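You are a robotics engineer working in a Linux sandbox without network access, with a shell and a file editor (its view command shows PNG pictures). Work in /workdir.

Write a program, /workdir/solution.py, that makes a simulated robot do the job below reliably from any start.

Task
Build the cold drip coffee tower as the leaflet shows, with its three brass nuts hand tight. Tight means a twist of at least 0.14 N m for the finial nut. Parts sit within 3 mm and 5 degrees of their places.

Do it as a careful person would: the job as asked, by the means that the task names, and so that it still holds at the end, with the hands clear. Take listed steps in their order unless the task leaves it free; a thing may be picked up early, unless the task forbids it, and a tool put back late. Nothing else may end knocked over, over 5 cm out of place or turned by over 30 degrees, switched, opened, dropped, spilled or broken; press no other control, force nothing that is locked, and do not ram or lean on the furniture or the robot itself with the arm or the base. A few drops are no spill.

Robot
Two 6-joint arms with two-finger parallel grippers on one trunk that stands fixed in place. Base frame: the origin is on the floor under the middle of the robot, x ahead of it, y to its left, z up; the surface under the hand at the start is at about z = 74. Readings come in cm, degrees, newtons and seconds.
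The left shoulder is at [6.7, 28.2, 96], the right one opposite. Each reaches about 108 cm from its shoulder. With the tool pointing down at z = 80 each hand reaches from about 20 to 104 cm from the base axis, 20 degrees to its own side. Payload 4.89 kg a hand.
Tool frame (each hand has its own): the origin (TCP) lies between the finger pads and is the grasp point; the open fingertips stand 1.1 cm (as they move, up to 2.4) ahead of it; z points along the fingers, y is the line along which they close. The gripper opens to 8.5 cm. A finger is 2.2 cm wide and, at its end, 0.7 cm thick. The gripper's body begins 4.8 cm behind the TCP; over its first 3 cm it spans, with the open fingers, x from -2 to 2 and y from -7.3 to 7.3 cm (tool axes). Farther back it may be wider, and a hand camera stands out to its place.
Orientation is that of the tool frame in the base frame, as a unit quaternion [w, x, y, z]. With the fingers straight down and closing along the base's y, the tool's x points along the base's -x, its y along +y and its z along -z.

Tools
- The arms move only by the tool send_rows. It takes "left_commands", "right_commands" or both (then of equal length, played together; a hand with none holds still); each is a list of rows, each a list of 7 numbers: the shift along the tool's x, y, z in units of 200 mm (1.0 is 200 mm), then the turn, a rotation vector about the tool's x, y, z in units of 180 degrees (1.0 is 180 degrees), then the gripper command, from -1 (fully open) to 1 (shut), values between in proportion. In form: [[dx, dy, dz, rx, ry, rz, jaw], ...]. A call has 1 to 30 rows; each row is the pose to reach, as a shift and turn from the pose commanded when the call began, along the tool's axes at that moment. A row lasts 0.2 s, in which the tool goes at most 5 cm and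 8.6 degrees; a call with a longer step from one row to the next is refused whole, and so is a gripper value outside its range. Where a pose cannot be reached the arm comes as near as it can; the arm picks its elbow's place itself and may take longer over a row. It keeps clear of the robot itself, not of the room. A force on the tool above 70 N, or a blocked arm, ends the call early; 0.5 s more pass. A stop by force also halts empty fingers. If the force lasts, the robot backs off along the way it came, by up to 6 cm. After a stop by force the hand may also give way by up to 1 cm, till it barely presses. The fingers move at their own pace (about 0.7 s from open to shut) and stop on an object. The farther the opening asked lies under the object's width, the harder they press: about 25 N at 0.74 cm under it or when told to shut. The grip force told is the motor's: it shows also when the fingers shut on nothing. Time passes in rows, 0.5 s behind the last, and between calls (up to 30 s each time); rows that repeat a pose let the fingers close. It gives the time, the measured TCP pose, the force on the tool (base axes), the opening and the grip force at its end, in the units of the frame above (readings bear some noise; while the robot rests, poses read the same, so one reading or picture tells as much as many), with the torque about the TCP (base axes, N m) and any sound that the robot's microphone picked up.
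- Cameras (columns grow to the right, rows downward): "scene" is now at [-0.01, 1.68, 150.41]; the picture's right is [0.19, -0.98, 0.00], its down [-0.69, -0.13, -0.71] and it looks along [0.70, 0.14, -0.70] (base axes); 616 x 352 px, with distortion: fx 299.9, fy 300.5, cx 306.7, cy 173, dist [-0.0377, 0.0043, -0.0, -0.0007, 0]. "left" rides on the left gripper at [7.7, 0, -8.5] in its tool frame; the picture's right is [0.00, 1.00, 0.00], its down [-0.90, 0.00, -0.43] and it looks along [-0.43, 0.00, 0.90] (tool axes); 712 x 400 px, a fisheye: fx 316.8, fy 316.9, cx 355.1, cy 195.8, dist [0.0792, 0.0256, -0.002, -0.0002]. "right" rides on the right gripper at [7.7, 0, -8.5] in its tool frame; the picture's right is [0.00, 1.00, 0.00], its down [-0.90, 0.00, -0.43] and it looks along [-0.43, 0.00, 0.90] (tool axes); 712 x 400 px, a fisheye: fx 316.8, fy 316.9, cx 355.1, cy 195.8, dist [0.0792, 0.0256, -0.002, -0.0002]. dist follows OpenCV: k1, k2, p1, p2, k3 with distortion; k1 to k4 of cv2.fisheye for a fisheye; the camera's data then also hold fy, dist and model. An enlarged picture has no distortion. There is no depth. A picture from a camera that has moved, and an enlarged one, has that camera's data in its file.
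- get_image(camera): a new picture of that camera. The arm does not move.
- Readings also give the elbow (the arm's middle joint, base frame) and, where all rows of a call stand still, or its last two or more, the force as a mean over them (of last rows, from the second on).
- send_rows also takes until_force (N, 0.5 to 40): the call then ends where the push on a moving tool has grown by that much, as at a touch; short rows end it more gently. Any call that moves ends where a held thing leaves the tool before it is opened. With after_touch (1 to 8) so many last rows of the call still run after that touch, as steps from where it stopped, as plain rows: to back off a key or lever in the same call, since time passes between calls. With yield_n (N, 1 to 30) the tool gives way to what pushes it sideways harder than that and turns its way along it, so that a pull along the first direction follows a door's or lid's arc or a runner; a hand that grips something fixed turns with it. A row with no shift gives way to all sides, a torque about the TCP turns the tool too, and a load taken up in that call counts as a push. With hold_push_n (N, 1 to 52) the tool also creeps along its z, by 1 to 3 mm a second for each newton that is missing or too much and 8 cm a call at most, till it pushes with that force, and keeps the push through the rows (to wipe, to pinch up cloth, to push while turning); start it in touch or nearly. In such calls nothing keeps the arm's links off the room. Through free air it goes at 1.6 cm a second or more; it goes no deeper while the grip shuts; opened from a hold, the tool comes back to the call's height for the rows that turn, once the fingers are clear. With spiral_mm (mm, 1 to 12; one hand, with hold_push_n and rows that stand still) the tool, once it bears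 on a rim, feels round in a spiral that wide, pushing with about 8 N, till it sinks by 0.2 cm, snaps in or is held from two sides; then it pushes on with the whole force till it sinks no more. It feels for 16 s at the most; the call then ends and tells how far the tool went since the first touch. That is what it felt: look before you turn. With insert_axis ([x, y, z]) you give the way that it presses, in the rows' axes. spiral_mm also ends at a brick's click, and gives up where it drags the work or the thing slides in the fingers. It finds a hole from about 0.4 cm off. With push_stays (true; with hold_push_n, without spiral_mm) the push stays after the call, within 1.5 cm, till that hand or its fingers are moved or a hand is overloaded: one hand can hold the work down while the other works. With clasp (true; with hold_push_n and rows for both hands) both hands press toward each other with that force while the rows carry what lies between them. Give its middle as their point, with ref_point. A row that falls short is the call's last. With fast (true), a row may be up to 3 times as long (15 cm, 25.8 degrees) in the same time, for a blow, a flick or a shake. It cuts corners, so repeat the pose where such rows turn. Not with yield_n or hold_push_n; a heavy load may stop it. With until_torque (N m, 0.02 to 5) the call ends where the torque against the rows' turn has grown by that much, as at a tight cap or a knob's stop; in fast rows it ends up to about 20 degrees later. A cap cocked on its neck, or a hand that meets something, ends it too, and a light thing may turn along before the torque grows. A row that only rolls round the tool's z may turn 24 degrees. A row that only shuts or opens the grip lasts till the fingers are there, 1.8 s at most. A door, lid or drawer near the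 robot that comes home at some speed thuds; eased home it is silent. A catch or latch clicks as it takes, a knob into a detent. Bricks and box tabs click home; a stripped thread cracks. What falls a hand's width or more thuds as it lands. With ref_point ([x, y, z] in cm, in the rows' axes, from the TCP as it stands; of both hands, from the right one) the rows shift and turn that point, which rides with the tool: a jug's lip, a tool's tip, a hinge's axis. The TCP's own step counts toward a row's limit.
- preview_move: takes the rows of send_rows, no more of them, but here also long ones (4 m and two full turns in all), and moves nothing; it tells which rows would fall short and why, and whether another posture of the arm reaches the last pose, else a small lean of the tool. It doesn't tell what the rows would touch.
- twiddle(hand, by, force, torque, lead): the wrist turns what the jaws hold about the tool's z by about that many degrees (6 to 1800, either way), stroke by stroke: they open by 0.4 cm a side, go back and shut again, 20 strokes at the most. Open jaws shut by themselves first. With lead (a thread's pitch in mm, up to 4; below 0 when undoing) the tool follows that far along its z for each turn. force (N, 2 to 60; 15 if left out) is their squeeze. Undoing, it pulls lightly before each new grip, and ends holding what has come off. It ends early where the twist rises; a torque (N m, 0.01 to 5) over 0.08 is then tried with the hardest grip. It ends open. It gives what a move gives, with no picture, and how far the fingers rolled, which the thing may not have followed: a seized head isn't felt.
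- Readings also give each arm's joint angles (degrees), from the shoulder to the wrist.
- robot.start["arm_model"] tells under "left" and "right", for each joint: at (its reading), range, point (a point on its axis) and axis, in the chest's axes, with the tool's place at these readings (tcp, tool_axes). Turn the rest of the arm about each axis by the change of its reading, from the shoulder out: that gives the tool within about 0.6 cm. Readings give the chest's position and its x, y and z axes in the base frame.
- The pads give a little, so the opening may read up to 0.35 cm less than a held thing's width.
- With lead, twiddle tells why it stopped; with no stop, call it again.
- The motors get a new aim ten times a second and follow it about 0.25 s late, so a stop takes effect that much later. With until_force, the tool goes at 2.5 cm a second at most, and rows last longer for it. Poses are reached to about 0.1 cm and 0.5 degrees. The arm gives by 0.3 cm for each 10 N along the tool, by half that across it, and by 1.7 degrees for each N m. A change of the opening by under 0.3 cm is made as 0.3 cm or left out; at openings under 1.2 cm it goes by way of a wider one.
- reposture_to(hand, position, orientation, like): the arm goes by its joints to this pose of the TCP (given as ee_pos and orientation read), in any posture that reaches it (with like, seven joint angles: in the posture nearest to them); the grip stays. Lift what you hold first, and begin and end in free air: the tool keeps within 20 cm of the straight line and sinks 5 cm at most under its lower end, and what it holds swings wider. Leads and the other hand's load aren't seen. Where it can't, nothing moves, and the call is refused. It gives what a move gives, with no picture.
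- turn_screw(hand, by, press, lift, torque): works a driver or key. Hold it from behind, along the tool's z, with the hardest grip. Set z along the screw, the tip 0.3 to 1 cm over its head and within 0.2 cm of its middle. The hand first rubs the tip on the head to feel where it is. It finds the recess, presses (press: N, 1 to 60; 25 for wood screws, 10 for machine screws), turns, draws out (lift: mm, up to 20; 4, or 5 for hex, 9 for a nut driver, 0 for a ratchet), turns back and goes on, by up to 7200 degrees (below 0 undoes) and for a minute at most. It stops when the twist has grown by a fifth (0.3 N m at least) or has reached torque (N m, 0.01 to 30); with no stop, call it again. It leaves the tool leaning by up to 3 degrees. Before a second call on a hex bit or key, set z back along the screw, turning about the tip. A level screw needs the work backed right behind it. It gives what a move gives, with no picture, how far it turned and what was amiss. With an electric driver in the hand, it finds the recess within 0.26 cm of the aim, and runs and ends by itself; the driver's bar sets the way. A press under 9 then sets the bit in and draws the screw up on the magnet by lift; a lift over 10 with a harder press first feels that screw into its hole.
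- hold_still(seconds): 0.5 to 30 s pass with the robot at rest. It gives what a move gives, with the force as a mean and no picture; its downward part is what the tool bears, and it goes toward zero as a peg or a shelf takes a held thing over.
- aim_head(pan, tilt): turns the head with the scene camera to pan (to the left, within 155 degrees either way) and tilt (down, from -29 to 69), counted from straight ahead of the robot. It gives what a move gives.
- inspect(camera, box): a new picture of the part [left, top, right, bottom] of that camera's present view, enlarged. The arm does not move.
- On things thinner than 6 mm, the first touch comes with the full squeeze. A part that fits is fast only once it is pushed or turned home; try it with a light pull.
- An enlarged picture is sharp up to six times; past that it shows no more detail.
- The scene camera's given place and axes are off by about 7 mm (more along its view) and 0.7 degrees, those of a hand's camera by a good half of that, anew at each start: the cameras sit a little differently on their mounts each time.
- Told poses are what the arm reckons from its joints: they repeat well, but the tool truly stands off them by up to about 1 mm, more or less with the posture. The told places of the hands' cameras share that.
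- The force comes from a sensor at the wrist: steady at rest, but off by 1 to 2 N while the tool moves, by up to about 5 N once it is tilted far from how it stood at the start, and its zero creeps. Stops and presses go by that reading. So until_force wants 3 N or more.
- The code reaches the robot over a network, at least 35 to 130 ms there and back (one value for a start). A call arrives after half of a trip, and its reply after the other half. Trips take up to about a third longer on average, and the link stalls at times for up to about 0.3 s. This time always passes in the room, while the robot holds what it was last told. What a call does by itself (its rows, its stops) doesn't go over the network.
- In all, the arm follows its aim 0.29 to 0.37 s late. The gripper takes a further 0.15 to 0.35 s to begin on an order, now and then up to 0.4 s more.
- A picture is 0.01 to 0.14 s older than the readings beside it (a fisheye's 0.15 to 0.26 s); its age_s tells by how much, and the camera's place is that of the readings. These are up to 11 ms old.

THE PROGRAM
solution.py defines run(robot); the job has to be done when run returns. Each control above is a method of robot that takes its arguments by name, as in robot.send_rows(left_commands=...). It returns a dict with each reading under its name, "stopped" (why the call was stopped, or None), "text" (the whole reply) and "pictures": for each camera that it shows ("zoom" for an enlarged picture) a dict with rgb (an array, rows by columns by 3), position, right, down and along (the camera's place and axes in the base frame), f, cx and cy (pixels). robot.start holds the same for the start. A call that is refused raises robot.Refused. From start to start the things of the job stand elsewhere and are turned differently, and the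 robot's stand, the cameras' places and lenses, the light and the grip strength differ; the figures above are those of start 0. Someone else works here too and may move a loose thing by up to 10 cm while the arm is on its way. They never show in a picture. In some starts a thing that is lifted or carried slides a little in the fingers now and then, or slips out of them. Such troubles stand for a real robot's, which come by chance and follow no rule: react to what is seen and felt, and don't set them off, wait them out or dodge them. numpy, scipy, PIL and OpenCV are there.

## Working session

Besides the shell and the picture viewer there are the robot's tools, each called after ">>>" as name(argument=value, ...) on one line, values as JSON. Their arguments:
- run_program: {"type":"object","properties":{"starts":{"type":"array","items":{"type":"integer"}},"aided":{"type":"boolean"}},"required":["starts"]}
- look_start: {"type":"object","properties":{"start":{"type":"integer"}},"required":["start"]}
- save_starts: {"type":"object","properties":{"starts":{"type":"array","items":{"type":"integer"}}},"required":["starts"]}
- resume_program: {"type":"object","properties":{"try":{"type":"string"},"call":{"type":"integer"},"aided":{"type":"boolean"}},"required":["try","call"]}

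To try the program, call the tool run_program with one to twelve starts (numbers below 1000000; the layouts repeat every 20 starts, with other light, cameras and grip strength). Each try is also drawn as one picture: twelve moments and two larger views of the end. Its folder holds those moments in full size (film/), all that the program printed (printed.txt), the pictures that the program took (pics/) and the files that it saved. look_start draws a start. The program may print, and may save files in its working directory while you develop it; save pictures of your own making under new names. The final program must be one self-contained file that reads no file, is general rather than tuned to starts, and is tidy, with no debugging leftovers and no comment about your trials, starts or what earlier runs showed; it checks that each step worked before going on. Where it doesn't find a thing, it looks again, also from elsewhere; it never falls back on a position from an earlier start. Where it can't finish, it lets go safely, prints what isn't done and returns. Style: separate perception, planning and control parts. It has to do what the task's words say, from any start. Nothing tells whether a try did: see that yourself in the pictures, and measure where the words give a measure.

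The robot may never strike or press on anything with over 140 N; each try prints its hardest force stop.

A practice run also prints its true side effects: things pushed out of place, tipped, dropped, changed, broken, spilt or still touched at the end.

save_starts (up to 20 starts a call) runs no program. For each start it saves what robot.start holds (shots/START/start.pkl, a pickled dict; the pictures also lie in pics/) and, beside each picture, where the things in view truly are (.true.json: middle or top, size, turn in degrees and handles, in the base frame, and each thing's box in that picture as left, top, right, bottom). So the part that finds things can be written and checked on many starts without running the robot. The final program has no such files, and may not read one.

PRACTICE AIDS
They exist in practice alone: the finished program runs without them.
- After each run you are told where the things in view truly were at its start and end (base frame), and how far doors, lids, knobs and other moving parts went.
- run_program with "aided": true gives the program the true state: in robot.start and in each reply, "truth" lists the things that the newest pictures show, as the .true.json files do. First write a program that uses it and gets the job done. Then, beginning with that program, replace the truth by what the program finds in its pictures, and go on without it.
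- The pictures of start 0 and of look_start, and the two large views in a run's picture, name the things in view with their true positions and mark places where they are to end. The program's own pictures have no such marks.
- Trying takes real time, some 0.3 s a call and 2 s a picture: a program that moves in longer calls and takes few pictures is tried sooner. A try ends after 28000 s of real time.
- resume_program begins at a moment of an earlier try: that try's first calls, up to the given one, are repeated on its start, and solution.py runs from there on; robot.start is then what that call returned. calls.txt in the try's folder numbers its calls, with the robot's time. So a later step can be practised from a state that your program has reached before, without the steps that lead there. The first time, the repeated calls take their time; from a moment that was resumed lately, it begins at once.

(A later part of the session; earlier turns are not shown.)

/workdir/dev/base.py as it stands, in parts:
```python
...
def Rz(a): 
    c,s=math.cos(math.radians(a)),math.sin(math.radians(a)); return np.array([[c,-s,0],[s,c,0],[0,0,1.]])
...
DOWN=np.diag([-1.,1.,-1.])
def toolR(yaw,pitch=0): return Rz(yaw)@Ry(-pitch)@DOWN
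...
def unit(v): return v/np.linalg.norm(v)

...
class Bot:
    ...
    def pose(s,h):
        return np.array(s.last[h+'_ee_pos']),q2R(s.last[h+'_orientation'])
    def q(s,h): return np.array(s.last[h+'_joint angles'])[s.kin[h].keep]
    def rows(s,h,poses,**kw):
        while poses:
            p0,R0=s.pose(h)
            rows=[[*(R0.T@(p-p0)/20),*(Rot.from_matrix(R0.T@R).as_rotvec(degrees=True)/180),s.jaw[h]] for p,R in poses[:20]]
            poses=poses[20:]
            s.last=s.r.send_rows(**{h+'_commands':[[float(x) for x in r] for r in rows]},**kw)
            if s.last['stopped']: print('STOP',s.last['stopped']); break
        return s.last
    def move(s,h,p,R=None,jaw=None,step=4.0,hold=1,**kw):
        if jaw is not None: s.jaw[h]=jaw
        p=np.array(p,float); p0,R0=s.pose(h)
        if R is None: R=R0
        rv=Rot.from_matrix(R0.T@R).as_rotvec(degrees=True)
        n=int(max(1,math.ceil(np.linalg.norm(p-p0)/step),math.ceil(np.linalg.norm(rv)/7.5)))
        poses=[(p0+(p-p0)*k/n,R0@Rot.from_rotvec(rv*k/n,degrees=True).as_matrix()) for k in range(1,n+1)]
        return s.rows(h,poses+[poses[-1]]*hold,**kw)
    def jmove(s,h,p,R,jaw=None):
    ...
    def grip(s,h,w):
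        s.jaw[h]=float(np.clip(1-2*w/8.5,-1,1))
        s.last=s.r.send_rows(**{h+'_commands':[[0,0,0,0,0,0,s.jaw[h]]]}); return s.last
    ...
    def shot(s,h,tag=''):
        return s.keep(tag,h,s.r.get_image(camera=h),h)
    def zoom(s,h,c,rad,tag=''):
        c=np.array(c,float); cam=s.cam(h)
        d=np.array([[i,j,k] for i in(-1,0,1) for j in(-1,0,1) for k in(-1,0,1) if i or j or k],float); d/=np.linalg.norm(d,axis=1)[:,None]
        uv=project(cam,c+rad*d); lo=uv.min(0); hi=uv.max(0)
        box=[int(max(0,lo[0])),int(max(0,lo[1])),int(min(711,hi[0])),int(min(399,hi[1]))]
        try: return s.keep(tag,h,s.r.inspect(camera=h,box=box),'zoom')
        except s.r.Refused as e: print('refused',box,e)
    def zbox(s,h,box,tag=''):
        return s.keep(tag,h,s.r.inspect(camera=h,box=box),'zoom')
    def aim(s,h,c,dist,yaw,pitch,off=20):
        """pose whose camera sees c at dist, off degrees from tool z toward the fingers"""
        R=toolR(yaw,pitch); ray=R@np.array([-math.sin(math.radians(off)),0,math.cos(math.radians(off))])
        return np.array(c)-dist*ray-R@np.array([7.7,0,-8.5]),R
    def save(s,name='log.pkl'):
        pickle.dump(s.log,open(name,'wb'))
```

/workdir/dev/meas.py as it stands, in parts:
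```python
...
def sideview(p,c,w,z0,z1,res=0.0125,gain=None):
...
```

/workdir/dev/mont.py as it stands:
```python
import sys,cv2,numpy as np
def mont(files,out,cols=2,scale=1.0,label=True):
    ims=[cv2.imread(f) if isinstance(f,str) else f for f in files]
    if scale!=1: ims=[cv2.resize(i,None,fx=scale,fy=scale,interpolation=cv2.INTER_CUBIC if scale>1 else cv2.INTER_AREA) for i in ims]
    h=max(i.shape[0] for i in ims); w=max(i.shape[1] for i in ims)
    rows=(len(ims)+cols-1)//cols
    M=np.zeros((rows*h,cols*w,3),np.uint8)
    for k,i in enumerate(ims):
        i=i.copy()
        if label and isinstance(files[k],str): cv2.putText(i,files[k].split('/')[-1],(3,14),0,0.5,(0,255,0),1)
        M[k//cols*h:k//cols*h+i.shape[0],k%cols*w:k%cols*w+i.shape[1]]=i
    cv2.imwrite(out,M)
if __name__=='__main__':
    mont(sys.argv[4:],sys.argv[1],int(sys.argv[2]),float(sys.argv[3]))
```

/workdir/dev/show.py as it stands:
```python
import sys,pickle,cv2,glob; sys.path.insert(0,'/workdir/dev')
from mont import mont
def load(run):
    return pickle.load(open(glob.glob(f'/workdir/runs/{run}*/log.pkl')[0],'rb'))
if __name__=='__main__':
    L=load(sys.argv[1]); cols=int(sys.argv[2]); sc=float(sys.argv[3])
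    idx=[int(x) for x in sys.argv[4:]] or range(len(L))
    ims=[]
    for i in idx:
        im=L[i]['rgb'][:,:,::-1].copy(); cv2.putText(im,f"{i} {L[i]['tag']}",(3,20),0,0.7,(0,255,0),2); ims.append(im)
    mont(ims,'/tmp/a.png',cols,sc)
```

View /tmp/a.png

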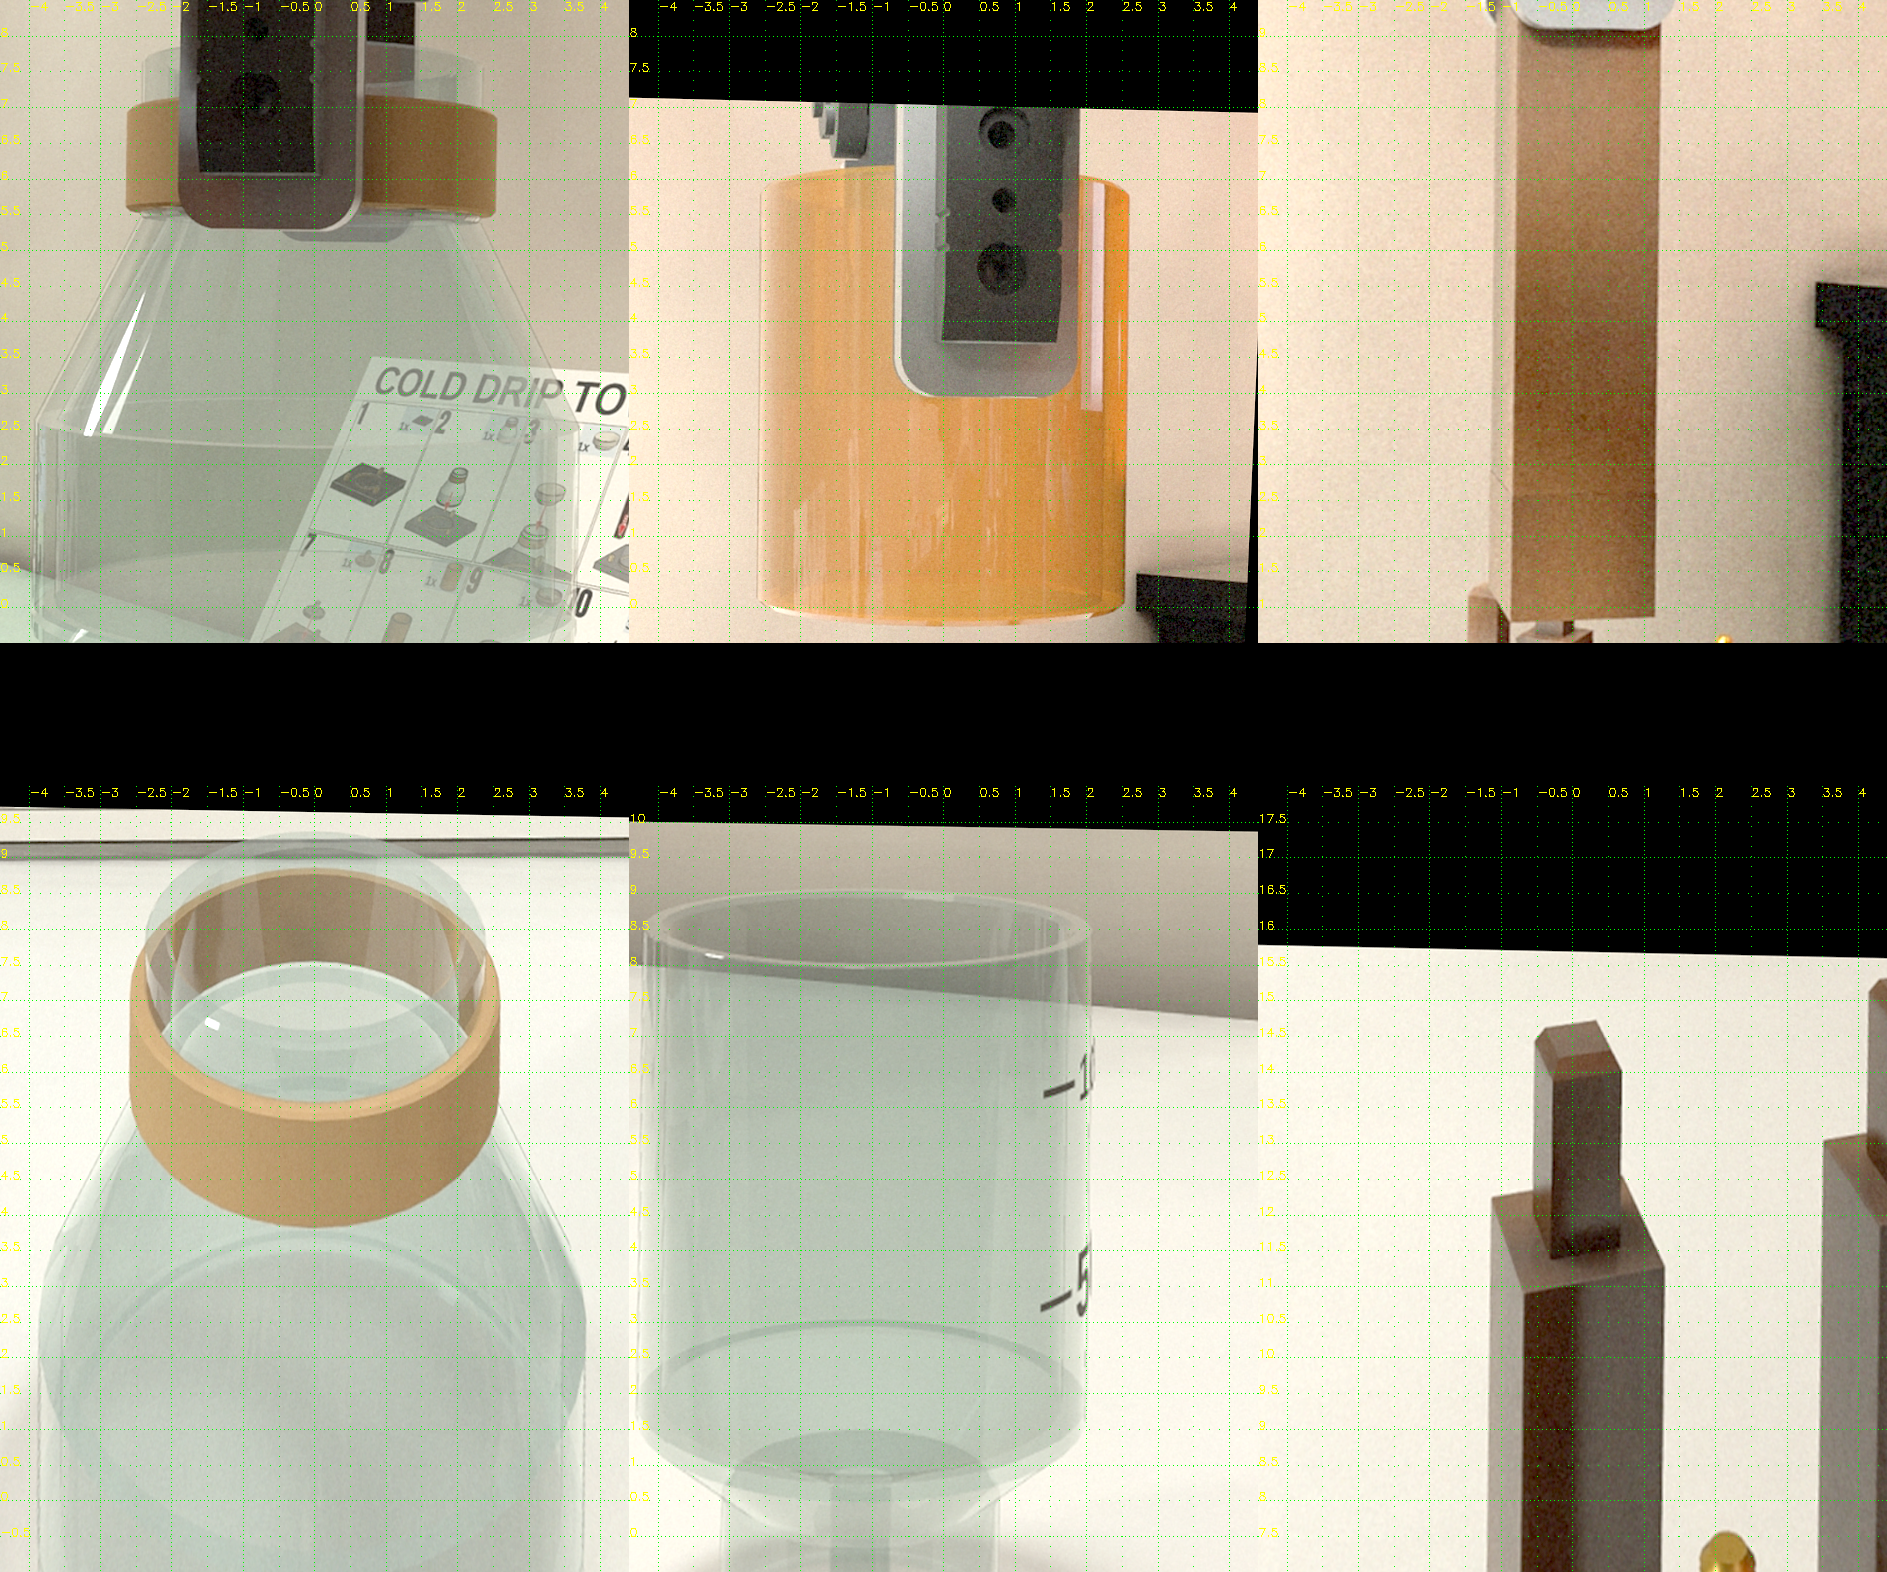

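View /tmp/b.png

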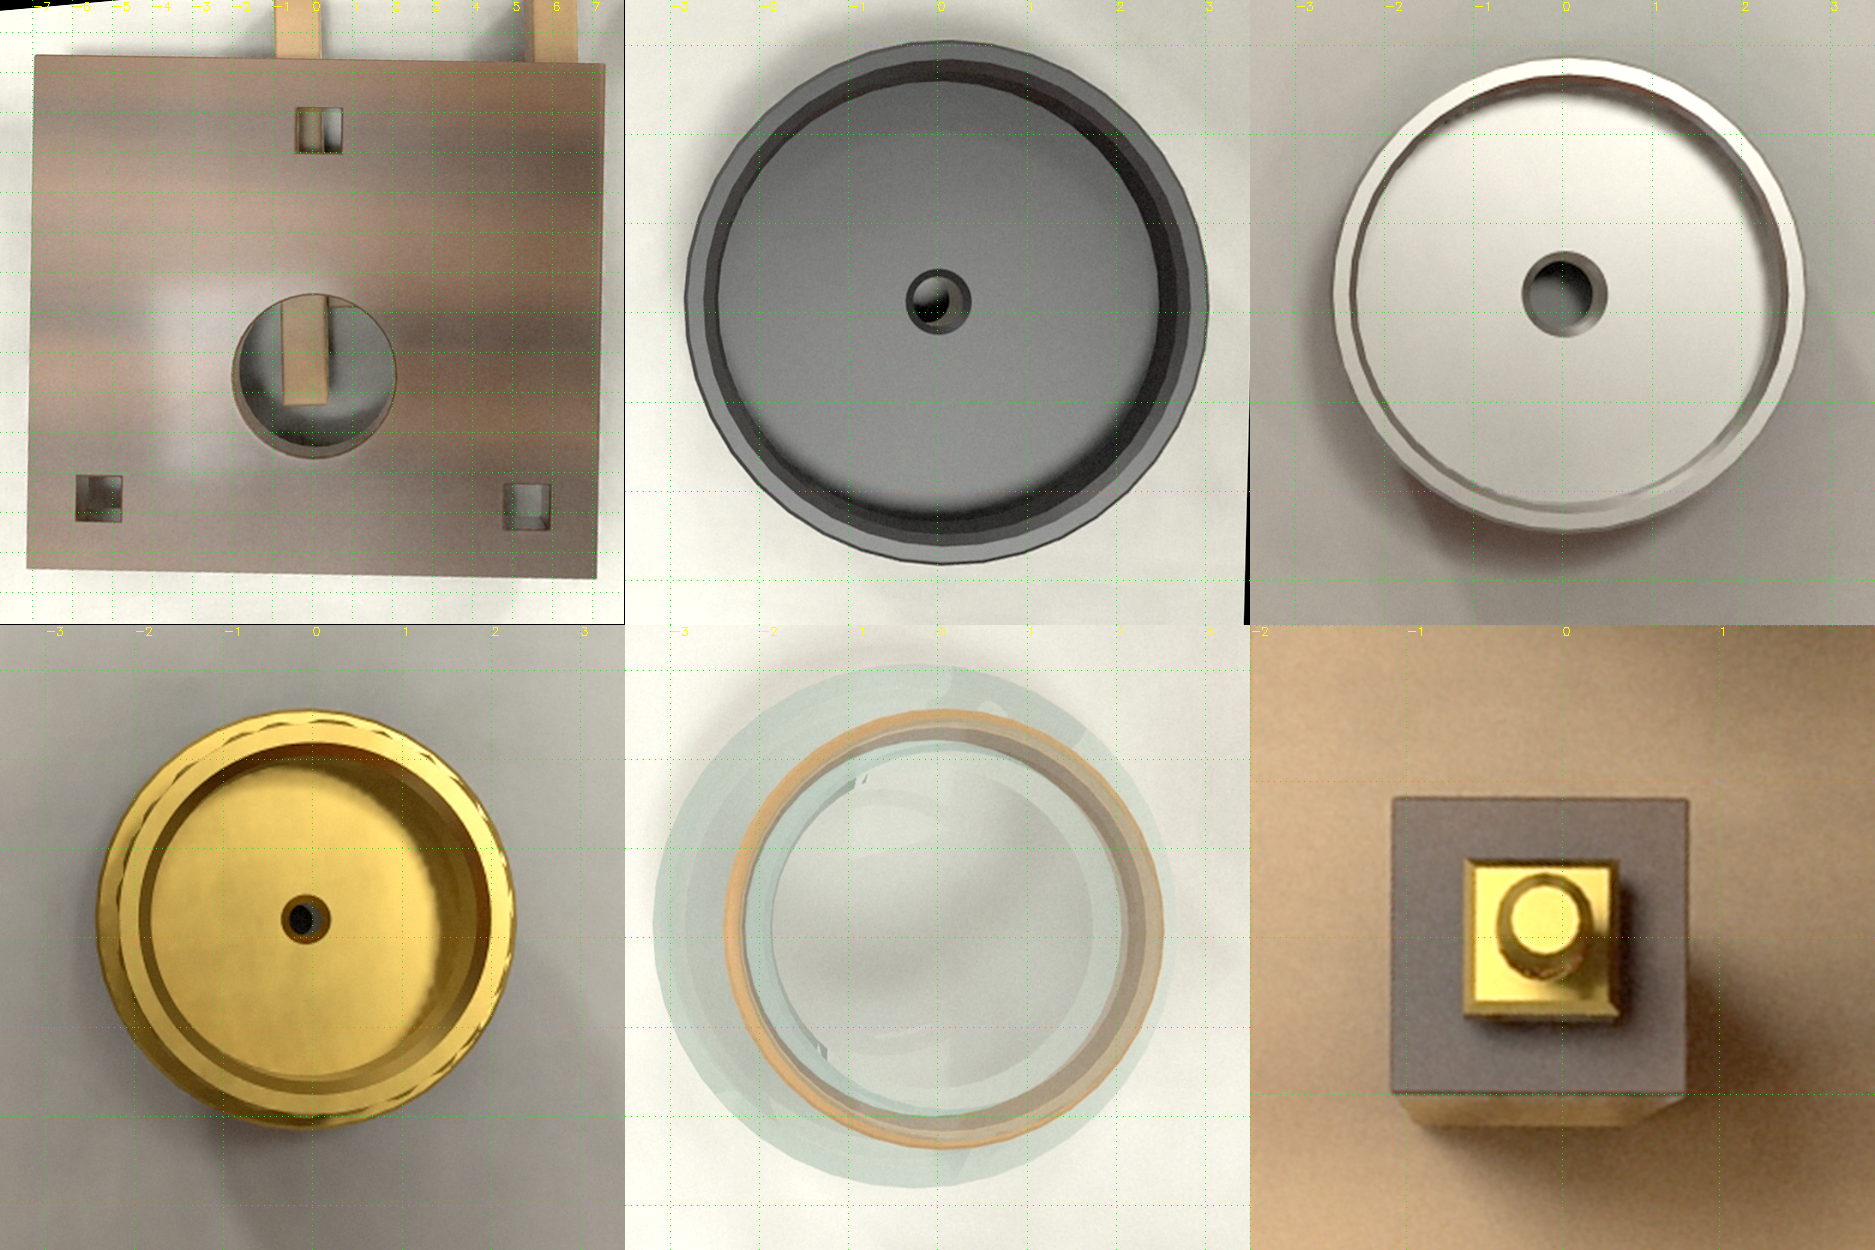

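```bash
cd /workdir; cat > dev/e1.py <<'EOF'
def run(robot):
    b=Bot(robot)
    T={t['name']:t for t in robot.start['truth']}
    f=T['tower foot']; c=np.array(f['centre']); yaw=f['yaw']
    b.jmove('right',[45,-50,110],DOWN)
    peg=c+Rz(yaw)@np.array([-5.41,-4.125,0]); peg[2]=78.6
    h='left'; R=toolR(yaw+90-90)
    b.jmove(h,peg+[0,0,10],R); b.grip(h,2.4); b.move(h,peg,R,step=1.5,until_force=10); r=b.grip(h,0)
    print('w',r[h+'_width'],r[h+'_contact_force'],r[h+'_ft_torque'])
    for k in range(1,4):
        r=b.move(h,peg+[-2.5*k,0,0],R,step=0.5,hold=0); print(r[h+'_contact_force'],r[h+'_ft_torque'],r[h+'_width'])
    cc=c+[-7.5,0,0]
    for k in range(1,8):
        M=Rz(-5*k); p=cc+M@(peg-c); r=b.move(h,p,M@R,step=0.5,hold=0); print(r[h+'_contact_force'],r[h+'_ft_torque'],r[h+'_width'])
    r=b.move(h,p+[0,0,0.6],M@R,step=0.2); print('lift',r[h+'_contact_force'],r[h+'_ft_torque'],r[h+'_width'])
    r=b.move(h,p,M@R,step=0.2)
    b.grip(h,2.4); b.move(h,p+[0,0,12],M@R)
    P=np.array([66,8,108.]); o='right'
    b.jmove(h,P,toolR(50))
    p,R2=b.aim(o,P+[0,0,6],34,50,70,20); b.jmove(o,p,R2)
    for w in (8.5,6.5,3.4):
        b.grip(h,w); b.zoom(o,P+[0,0,6],11,'grip')
    b.jmove(h,P,toolR(-40)); b.zoom(o,P+[0,0,6],11,'grip'); b.shot(o,'arm')
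    b.jmove(o,[45,-50,110],DOWN)
    for p in ([76,30,108],[72,48,104]):
        b.jmove(h,p,toolR(0,35)); b.zbox(h,[200,10,500,300],'leaf')
    b.jmove(h,[45,55,110],DOWN)
    b.jmove(o,[80,-5,104],toolR(50,35)); b.zbox(o,[200,10,500,300],'leaf')
    b.save()
EOF
cat dev/base.py dev/e1.py > solution.py
```

```text
(no output)
```

>>> run_program(starts=[3], aided=true)

```text
start 3: the program ran to its end; ended at 82 s after 49 calls; force stops 0; side effects: none; picture: runs/008_start3/film.png
truly, at the start (base frame, cm): tower foot middle [82.5, 0.0, 75.7], turned -78.0 degrees; long column middle [79.7, -21.5, 82.2], turned -87.0 degrees; studded column middle [73.7, -21.8, 81.2], turned -87.0 degrees; long column middle [80.0, -26.7, 82.2], turned -87.0 degrees; studded column middle [74.0, -27.0, 81.2], turned -87.0 degrees; long column middle [80.3, -31.9, 82.2], turned -87.0 degrees; studded column middle [74.3, -32.2, 81.2], turned -87.0 degrees; tower shelf middle [69.6, 24.9, 76.0], turned -92.0 degrees; tower shelf middle [96.0, 28.4, 75.9], turned 97.0 degrees; carafe middle [86.7, 48.2, 78.0], turned 21.0 degrees; carafe funnel middle [75.2, 41.2, 75.0], turned -117.0 degrees; filter holder middle [65.5, 44.2, 75.5], turned 96.0 degrees; filter disc middle [64.2, 8.9, 75.1], turned -95.0 degrees; amber grounds barrel middle [78.8, -49.5, 76.9], turned 171.0 degrees; drip spreader middle [64.6, -30.0, 74.8], turned -113.0 degrees; drip valve middle [67.7, -13.1, 75.7], turned -156.0 degrees
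truly, at the end (base frame, cm): tower foot middle [78.1, 1.6, 75.7], turned -83.0 degrees; long column middle [79.7, -21.5, 82.2], turned -87.0 degrees; studded column middle [73.7, -21.8, 81.2], turned -87.0 degrees; long column middle [80.0, -26.7, 82.2], turned -87.0 degrees; studded column middle [74.0, -27.0, 81.2], turned -87.0 degrees; long column middle [80.3, -31.9, 82.2], turned -87.0 degrees; studded column middle [74.3, -32.2, 81.2], turned -87.0 degrees; tower shelf middle [69.6, 24.9, 76.0], turned -92.0 degrees; tower shelf middle [96.0, 28.4, 75.9], turned 97.0 degrees; carafe middle [86.7, 48.2, 78.0], turned 21.0 degrees; carafe funnel middle [75.2, 41.2, 75.0], turned -117.0 degrees; filter holder middle [65.5, 44.2, 75.5], turned 96.0 degrees; filter disc middle [64.2, 8.9, 75.1], turned -95.0 degrees; amber grounds barrel middle [78.8, -49.5, 76.9], turned 171.0 degrees; drip spreader middle [64.6, -30.0, 74.8], turned -113.0 degrees; drip valve middle [67.7, -13.1, 75.7], turned -156.0 degrees
w 1.0 [1.3, 0.5, 0.5] [-0.01, -0.04, -0.06]
[10.8, -1.7, -0.1] [-0.02, -0.09, 0.36] 1.05
[12.1, -2.4, 0.1] [-0.06, -0.15, 0.32] 1.11
[13.8, -2.1, -0.1] [-0.02, -0.09, 0.25] 1.19
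[4.6, -8.8, 0.1] [-0.05, -0.05, 0.26] 1.24
[-7.7, -6.8, 4.7] [-0.02, 0.03, 0.18] 1.24
[-12.5, -1.6, 6.4] [0.04, 0.13, 0.27] 1.27
[-14.8, 0.5, 5.5] [0.15, 0.22, 0.2] 1.32
[-14.0, 0.4, 2.9] [0.05, 0.2, 0.13] 1.32
[-11.8, 1.1, 0.4] [0.02, 0.07, 0.2] 1.35
[-9.7, 1.8, -0.1] [0.06, 0.16, 0.2] 1.35
lift [-1.5, 2.4, -13.7] [0.12, 0.17, 0.08] 1.35
```

```bash
cd /workdir; cat > /tmp/t.py <<'EOF'
exec(open('/workdir/dev/meas.py').read())
L=load('008')
ims=[sideview(L[i],np.array([66,8,108.]),11.5,-3,20,0.037) for i in range(4)]
ims+=[cv2.resize(L[i]['rgb'][:,:,::-1],None,fx=0.873,fy=0.873) for i in range(4,8)]
mont(ims,'/tmp/a.png',3)
EOF
python3 /tmp/t.py
```

```text
(no output)
```

View /tmp/a.png

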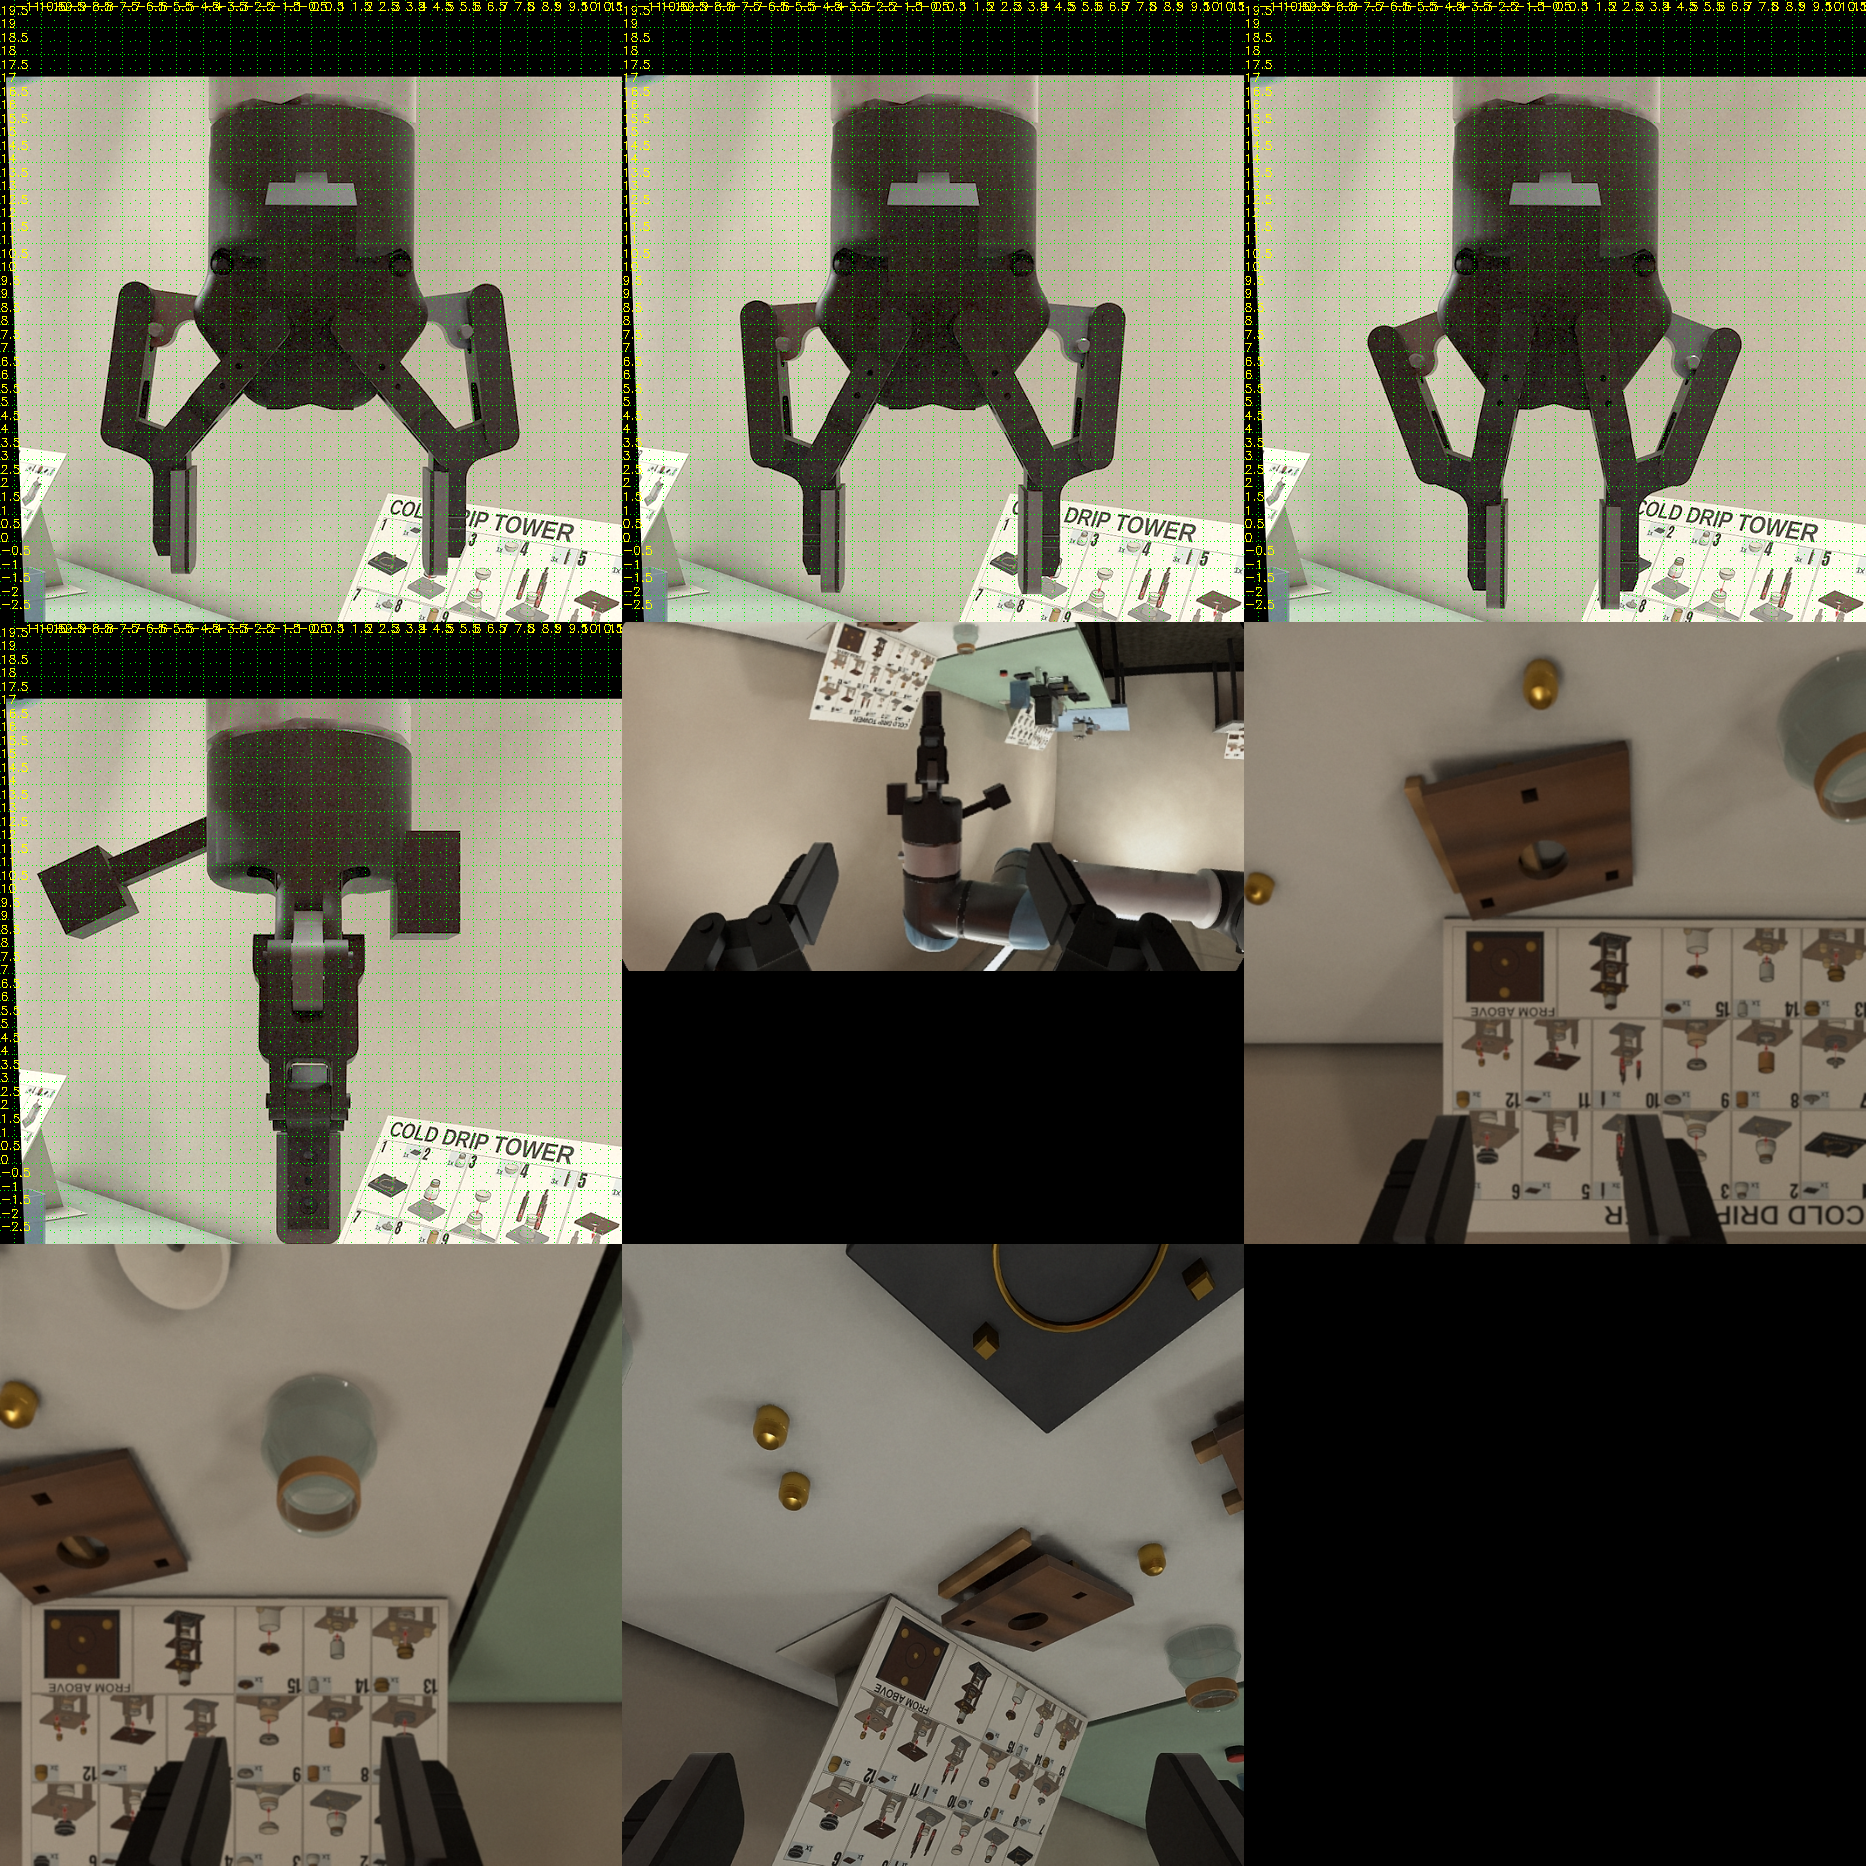

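```bash
cd /workdir; cat > dev/e1.py <<'EOF'
def run(robot):
    b=Bot(robot)
    T={t['name']:t for t in robot.start['truth']}
    f=T['tower foot']; c=np.array(f['centre']); yaw=f['yaw']
    b.jmove('right',[45,-50,110],DOWN)
    ring=c+Rz(yaw)@np.array([0,-1.0,0])
    far=c[0]>95
    d=unit(np.array([-1,-0.0,0])) if not far else unit(np.array([-1,0.45,0]))
    h='left'; a=math.degrees(math.atan2(-d[1],-d[0]))
    R=toolR(a+90) if not far else toolR(a,22)
    p=c+d*((ring-c)@d+2.3); p[2]=78.2
    if far: p+=d*1.3
    b.grip(h,0)
    b.jmove(h,p+[0,0,6],R); b.move(h,p+[0,0,1],R); r=b.move(h,p,R,step=0.2,until_force=4)
    print('touch',r[h+'_ee_pos'],r[h+'_contact_force'],r[h+'_ft_torque'],b.q(h))
    p[2]=r[h+'_ee_pos'][2]+0.12
    b.move(h,p,R)
    for k in range(1,5):
        r=b.move(h,p+d*(2.3 if not far else 1.5)*k,R,step=0.4,hold=0); print(r[h+'_ee_pos'],r[h+'_contact_force'],r[h+'_ft_torque'],r[h+'_width'])
    b.shot(h,'drag')
    p=b.pose(h)[0]; b.move(h,p-d*0.4,R); b.move(h,p-d*0.4+[0,0,12],R); b.shot(h,'drag')
    b.save()
EOF
cat dev/base.py dev/e1.py > solution.py
```

```text
(no output)
```

>>> run_program(starts=[3,10], aided=true)

```text
start 3: the program ran to its end; ended at 26 s after 16 calls; force stops 0; side effects: none; picture: runs/009_start3/film.png
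truly, at the start (base frame, cm): tower foot middle [82.5, 0.0, 75.7], turned -78.0 degrees; long column middle [79.7, -21.5, 82.2], turned -87.0 degrees; studded column middle [73.7, -21.8, 81.2], turned -87.0 degrees; long column middle [80.0, -26.7, 82.2], turned -87.0 degrees; studded column middle [74.0, -27.0, 81.2], turned -87.0 degrees; long column middle [80.3, -31.9, 82.2], turned -87.0 degrees; studded column middle [74.3, -32.2, 81.2], turned -87.0 degrees; tower shelf middle [69.6, 24.9, 76.0], turned -92.0 degrees; tower shelf middle [96.0, 28.4, 75.9], turned 97.0 degrees; carafe middle [86.7, 48.2, 78.0], turned 21.0 degrees; carafe funnel middle [75.2, 41.2, 75.0], turned -117.0 degrees; filter holder middle [65.5, 44.2, 75.5], turned 96.0 degrees; filter disc middle [64.2, 8.9, 75.1], turned -95.0 degrees; amber grounds barrel middle [78.8, -49.5, 76.9], turned 171.0 degrees; drip spreader middle [64.6, -30.0, 74.8], turned -113.0 degrees; drip valve middle [67.7, -13.1, 75.7], turned -156.0 degrees
truly, at the end (base frame, cm): tower foot middle [82.1, 0.1, 75.7], turned -78.0 degrees; long column middle [79.7, -21.5, 82.2], turned -87.0 degrees; studded column middle [73.7, -21.8, 81.2], turned -87.0 degrees; long column middle [80.0, -26.7, 82.2], turned -87.0 degrees; studded column middle [74.0, -27.0, 81.2], turned -87.0 degrees; long column middle [80.3, -31.9, 82.2], turned -87.0 degrees; studded column middle [74.3, -32.2, 81.2], turned -87.0 degrees; tower shelf middle [69.6, 24.9, 76.0], turned -92.0 degrees; tower shelf middle [96.0, 28.4, 75.9], turned 97.0 degrees; carafe middle [86.7, 48.2, 78.0], turned 21.0 degrees; carafe funnel middle [75.2, 41.2, 75.0], turned -117.0 degrees; filter holder middle [65.5, 44.2, 75.5], turned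 96.0 degrees; filter disc middle [64.2, 8.9, 75.1], turned -95.0 degrees; amber grounds barrel middle [78.8, -49.5, 76.9], turned 171.0 degrees; drip spreader middle [64.6, -30.0, 74.8], turned -113.0 degrees; drip valve middle [67.7, -13.1, 75.7], turned -156.0 degrees
touch [79.22, -0.03, 78.41] [1.4, -0.3, 3.1] [0.0, -0.03, -0.01] [ 20.7  60.2  51.6 112.   90.  110.5]
[77.06, 0.06, 78.87] [2.9, 0.5, 6.3] [0.01, 0.0, -0.03] 0.0
[74.55, -0.01, 78.38] [3.3, 0.5, 4.3] [0.0, -0.01, -0.01] 0.0
[72.29, 0.01, 78.29] [0.6, 0.1, -0.2] [0.0, 0.08, 0.0] 0.0
[70.02, 0.03, 78.61] [0.1, -0.3, 0.0] [0.06, 0.01, -0.01] 0.0

start 10: the program ran to its end; ended at 24 s after 16 calls; force stops 0; side effects: none; picture: runs/009_start10/film.png
truly, at the start (base frame, cm): tower foot middle [100.1, 3.3, 75.7], turned 64.0 degrees; long column middle [87.1, -32.3, 82.2], turned -109.0 degrees; studded column middle [81.4, -30.4, 81.2], turned -109.0 degrees; long column middle [85.4, -37.2, 82.2], turned -109.0 degrees; studded column middle [79.7, -35.3, 81.2], turned -109.0 degrees; long column middle [83.7, -42.2, 82.2], turned -109.0 degrees; studded column middle [78.1, -40.2, 81.2], turned -109.0 degrees; tower shelf middle [69.8, 20.8, 76.0], turned -180.0 degrees; tower shelf middle [91.0, 23.0, 76.0], turned -90.0 degrees; carafe middle [88.2, 36.6, 78.0], turned -25.0 degrees; carafe funnel middle [71.4, 40.4, 75.0], turned -100.0 degrees; filter holder middle [86.3, 50.1, 75.5], turned 65.0 degrees; filter disc middle [66.3, -41.5, 75.1], turned -98.0 degrees; amber grounds barrel middle [110.8, -18.3, 76.9], turned -120.0 degrees; drip spreader middle [70.8, -13.2, 74.8], turned -53.0 degrees; drip valve middle [91.3, -20.6, 75.7], turned 88.0 degrees
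truly, at the end (base frame, cm): tower foot middle [96.2, 4.9, 75.7], turned 62.0 degrees; long column middle [87.1, -32.3, 82.2], turned -109.0 degrees; studded column middle [81.4, -30.4, 81.2], turned -109.0 degrees; long column middle [85.4, -37.2, 82.2], turned -109.0 degrees; studded column middle [79.7, -35.3, 81.2], turned -109.0 degrees; long column middle [83.7, -42.2, 82.2], turned -109.0 degrees; studded column middle [78.1, -40.2, 81.2], turned -109.0 degrees; tower shelf middle [69.8, 20.8, 76.0], turned -180.0 degrees; tower shelf middle [91.0, 23.0, 76.0], turned -90.0 degrees; carafe middle [88.2, 36.6, 78.0], turned -25.0 degrees; carafe funnel middle [71.4, 40.4, 75.0], turned -100.0 degrees; filter holder middle [86.3, 50.1, 75.5], turned 65.0 degrees; filter disc middle [66.3, -41.5, 75.1], turned -98.0 degrees; amber grounds barrel middle [110.8, -18.3, 76.9], turned -120.0 degrees; drip spreader middle [70.8, -13.2, 74.8], turned -53.0 degrees; drip valve middle [91.3, -20.6, 75.7], turned 88.0 degrees
STOP stopped in row 6 (left hand): the force on the tool changed by as much as was asked; the commanded pose now lies on the row's line, as far along as the tool got
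touch [97.73, 4.34, 78.63] [-1.0, 0.0, 0.2] [-0.04, -0.18, 0.05] [ 13.6  76.8  25.7 124.6  86.   -9.7]
[96.33, 4.97, 78.77] [-1.0, -0.6, 0.0] [0.09, -0.13, 0.07] 0.0
[95.42, 5.39, 79.13] [13.7, -8.3, 2.6] [-0.12, -0.42, 0.05] 0.0
[93.84, 6.14, 79.37] [19.8, -9.6, 11.8] [-0.18, -0.57, 0.01] 0.0
[92.35, 6.8, 79.37] [19.8, -9.5, 19.6] [-0.04, -0.59, 0.0] 0.0
```

```bash
cd /workdir; cat > dev/e1.py <<'EOF'
def run(robot):
    b=Bot(robot)
    T={t['name']:t for t in robot.start['truth']}
    f=T['tower foot']; c=np.array(f['centre']); yaw=f['yaw']
    b.jmove('right',[45,-50,110],DOWN)
    loc=np.array([-5.41,-4.125,0])
    peg=c+Rz(yaw)@loc; peg[2]=78.6
    h='left'; R=toolR(yaw+90)
    b.jmove(h,peg+[0,0,10],R); b.grip(h,2.4); b.move(h,peg,R,step=1.5,until_force=10); r=b.grip(h,0)
    u=np.array([-0.5,-0.15,0]); a=0; rho=9.0
    for leg in range(5):
        poses=[]
        for k in range(4):
            rr=Rz(yaw+a)@loc
            a+=math.degrees((rr[0]*u[1]-rr[1]*u[0])/(rho**2+rr@rr)); peg=peg+u; poses.append((peg,Rz(a)@R))
        r=b.rows(h,poses); t=[t for t in robot.get_image(camera='scene')['truth'] if t['name']=='tower foot']
        print(round(yaw+a,1),(peg-Rz(yaw+a)@loc).round(1),t and (t[0]['centre'],t[0]['yaw']),r[h+'_contact_force'],r[h+'_ft_torque'],r[h+'_width'])
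    b.grip(h,2.4); b.move(h,peg+[0,0,12])
EOF
cat dev/base.py dev/e1.py > solution.py
```

```text
(no output)
```

>>> run_program(starts=[3], aided=true)

```text
start 3: the program ran to its end; ended at 28 s after 19 calls; force stops 0; side effects: none; picture: runs/010_start3/film.png
truly, at the start (base frame, cm): tower foot middle [82.5, 0.0, 75.7], turned -78.0 degrees; long column middle [79.7, -21.5, 82.2], turned -87.0 degrees; studded column middle [73.7, -21.8, 81.2], turned -87.0 degrees; long column middle [80.0, -26.7, 82.2], turned -87.0 degrees; studded column middle [74.0, -27.0, 81.2], turned -87.0 degrees; long column middle [80.3, -31.9, 82.2], turned -87.0 degrees; studded column middle [74.3, -32.2, 81.2], turned -87.0 degrees; tower shelf middle [69.6, 24.9, 76.0], turned -92.0 degrees; tower shelf middle [96.0, 28.4, 75.9], turned 97.0 degrees; carafe middle [86.7, 48.2, 78.0], turned 21.0 degrees; carafe funnel middle [75.2, 41.2, 75.0], turned -117.0 degrees; filter holder middle [65.5, 44.2, 75.5], turned 96.0 degrees; filter disc middle [64.2, 8.9, 75.1], turned -95.0 degrees; amber grounds barrel middle [78.8, -49.5, 76.9], turned 171.0 degrees; drip spreader middle [64.6, -30.0, 74.8], turned -113.0 degrees; drip valve middle [67.7, -13.1, 75.7], turned -156.0 degrees
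truly, at the end (base frame, cm): tower foot middle [75.2, 0.2, 75.7], turned -56.0 degrees; long column middle [79.7, -21.5, 82.2], turned -87.0 degrees; studded column middle [73.7, -21.8, 81.2], turned -87.0 degrees; long column middle [80.0, -26.7, 82.2], turned -87.0 degrees; studded column middle [74.0, -27.0, 81.2], turned -87.0 degrees; long column middle [80.3, -31.9, 82.2], turned -87.0 degrees; studded column middle [74.3, -32.2, 81.2], turned -87.0 degrees; tower shelf middle [69.6, 24.9, 76.0], turned -92.0 degrees; tower shelf middle [96.0, 28.4, 75.9], turned 97.0 degrees; carafe middle [86.7, 48.2, 78.0], turned 21.0 degrees; carafe funnel middle [75.2, 41.2, 75.0], turned -117.0 degrees; filter holder middle [65.5, 44.2, 75.5], turned 96.0 degrees; filter disc middle [64.2, 8.9, 75.1], turned -95.0 degrees; amber grounds barrel middle [78.8, -49.5, 76.9], turned 171.0 degrees; drip spreader middle [64.6, -30.0, 74.8], turned -113.0 degrees; drip valve middle [67.7, -13.1, 75.7], turned -156.0 degrees
-72.7 [80.9 -0.1 78.6] ([81.5, -0.1, 75.7], -72.0) [11.3, 0.7, 0.2] [0.03, -0.15, 0.12] 1.0
-67.8 [79.2 -0.2 78.6] ([79.8, 0.1, 75.7], -67.0) [11.7, 1.4, -0.3] [-0.08, -0.21, 0.19] 1.0
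-63.3 [77.5 -0.3 78.6] ([78.2, 0.1, 75.7], -63.0) [11.2, -0.1, -0.2] [0.03, -0.2, 0.04] 1.0
-59.1 [75.7 -0.5 78.6] ([76.7, 0.1, 75.7], -59.0) [10.9, -0.3, 0.3] [-0.09, -0.24, -0.03] 1.0
STOP stopped in row 4 (left hand): the held thing left the tool; the commanded pose is now the measured one
-55.2 [73.8 -0.7 78.6] ([75.2, 0.2, 75.7], -56.0) [0.2, 0.4, -0.3] [-0.05, 0.03, -0.01] 0.0
```

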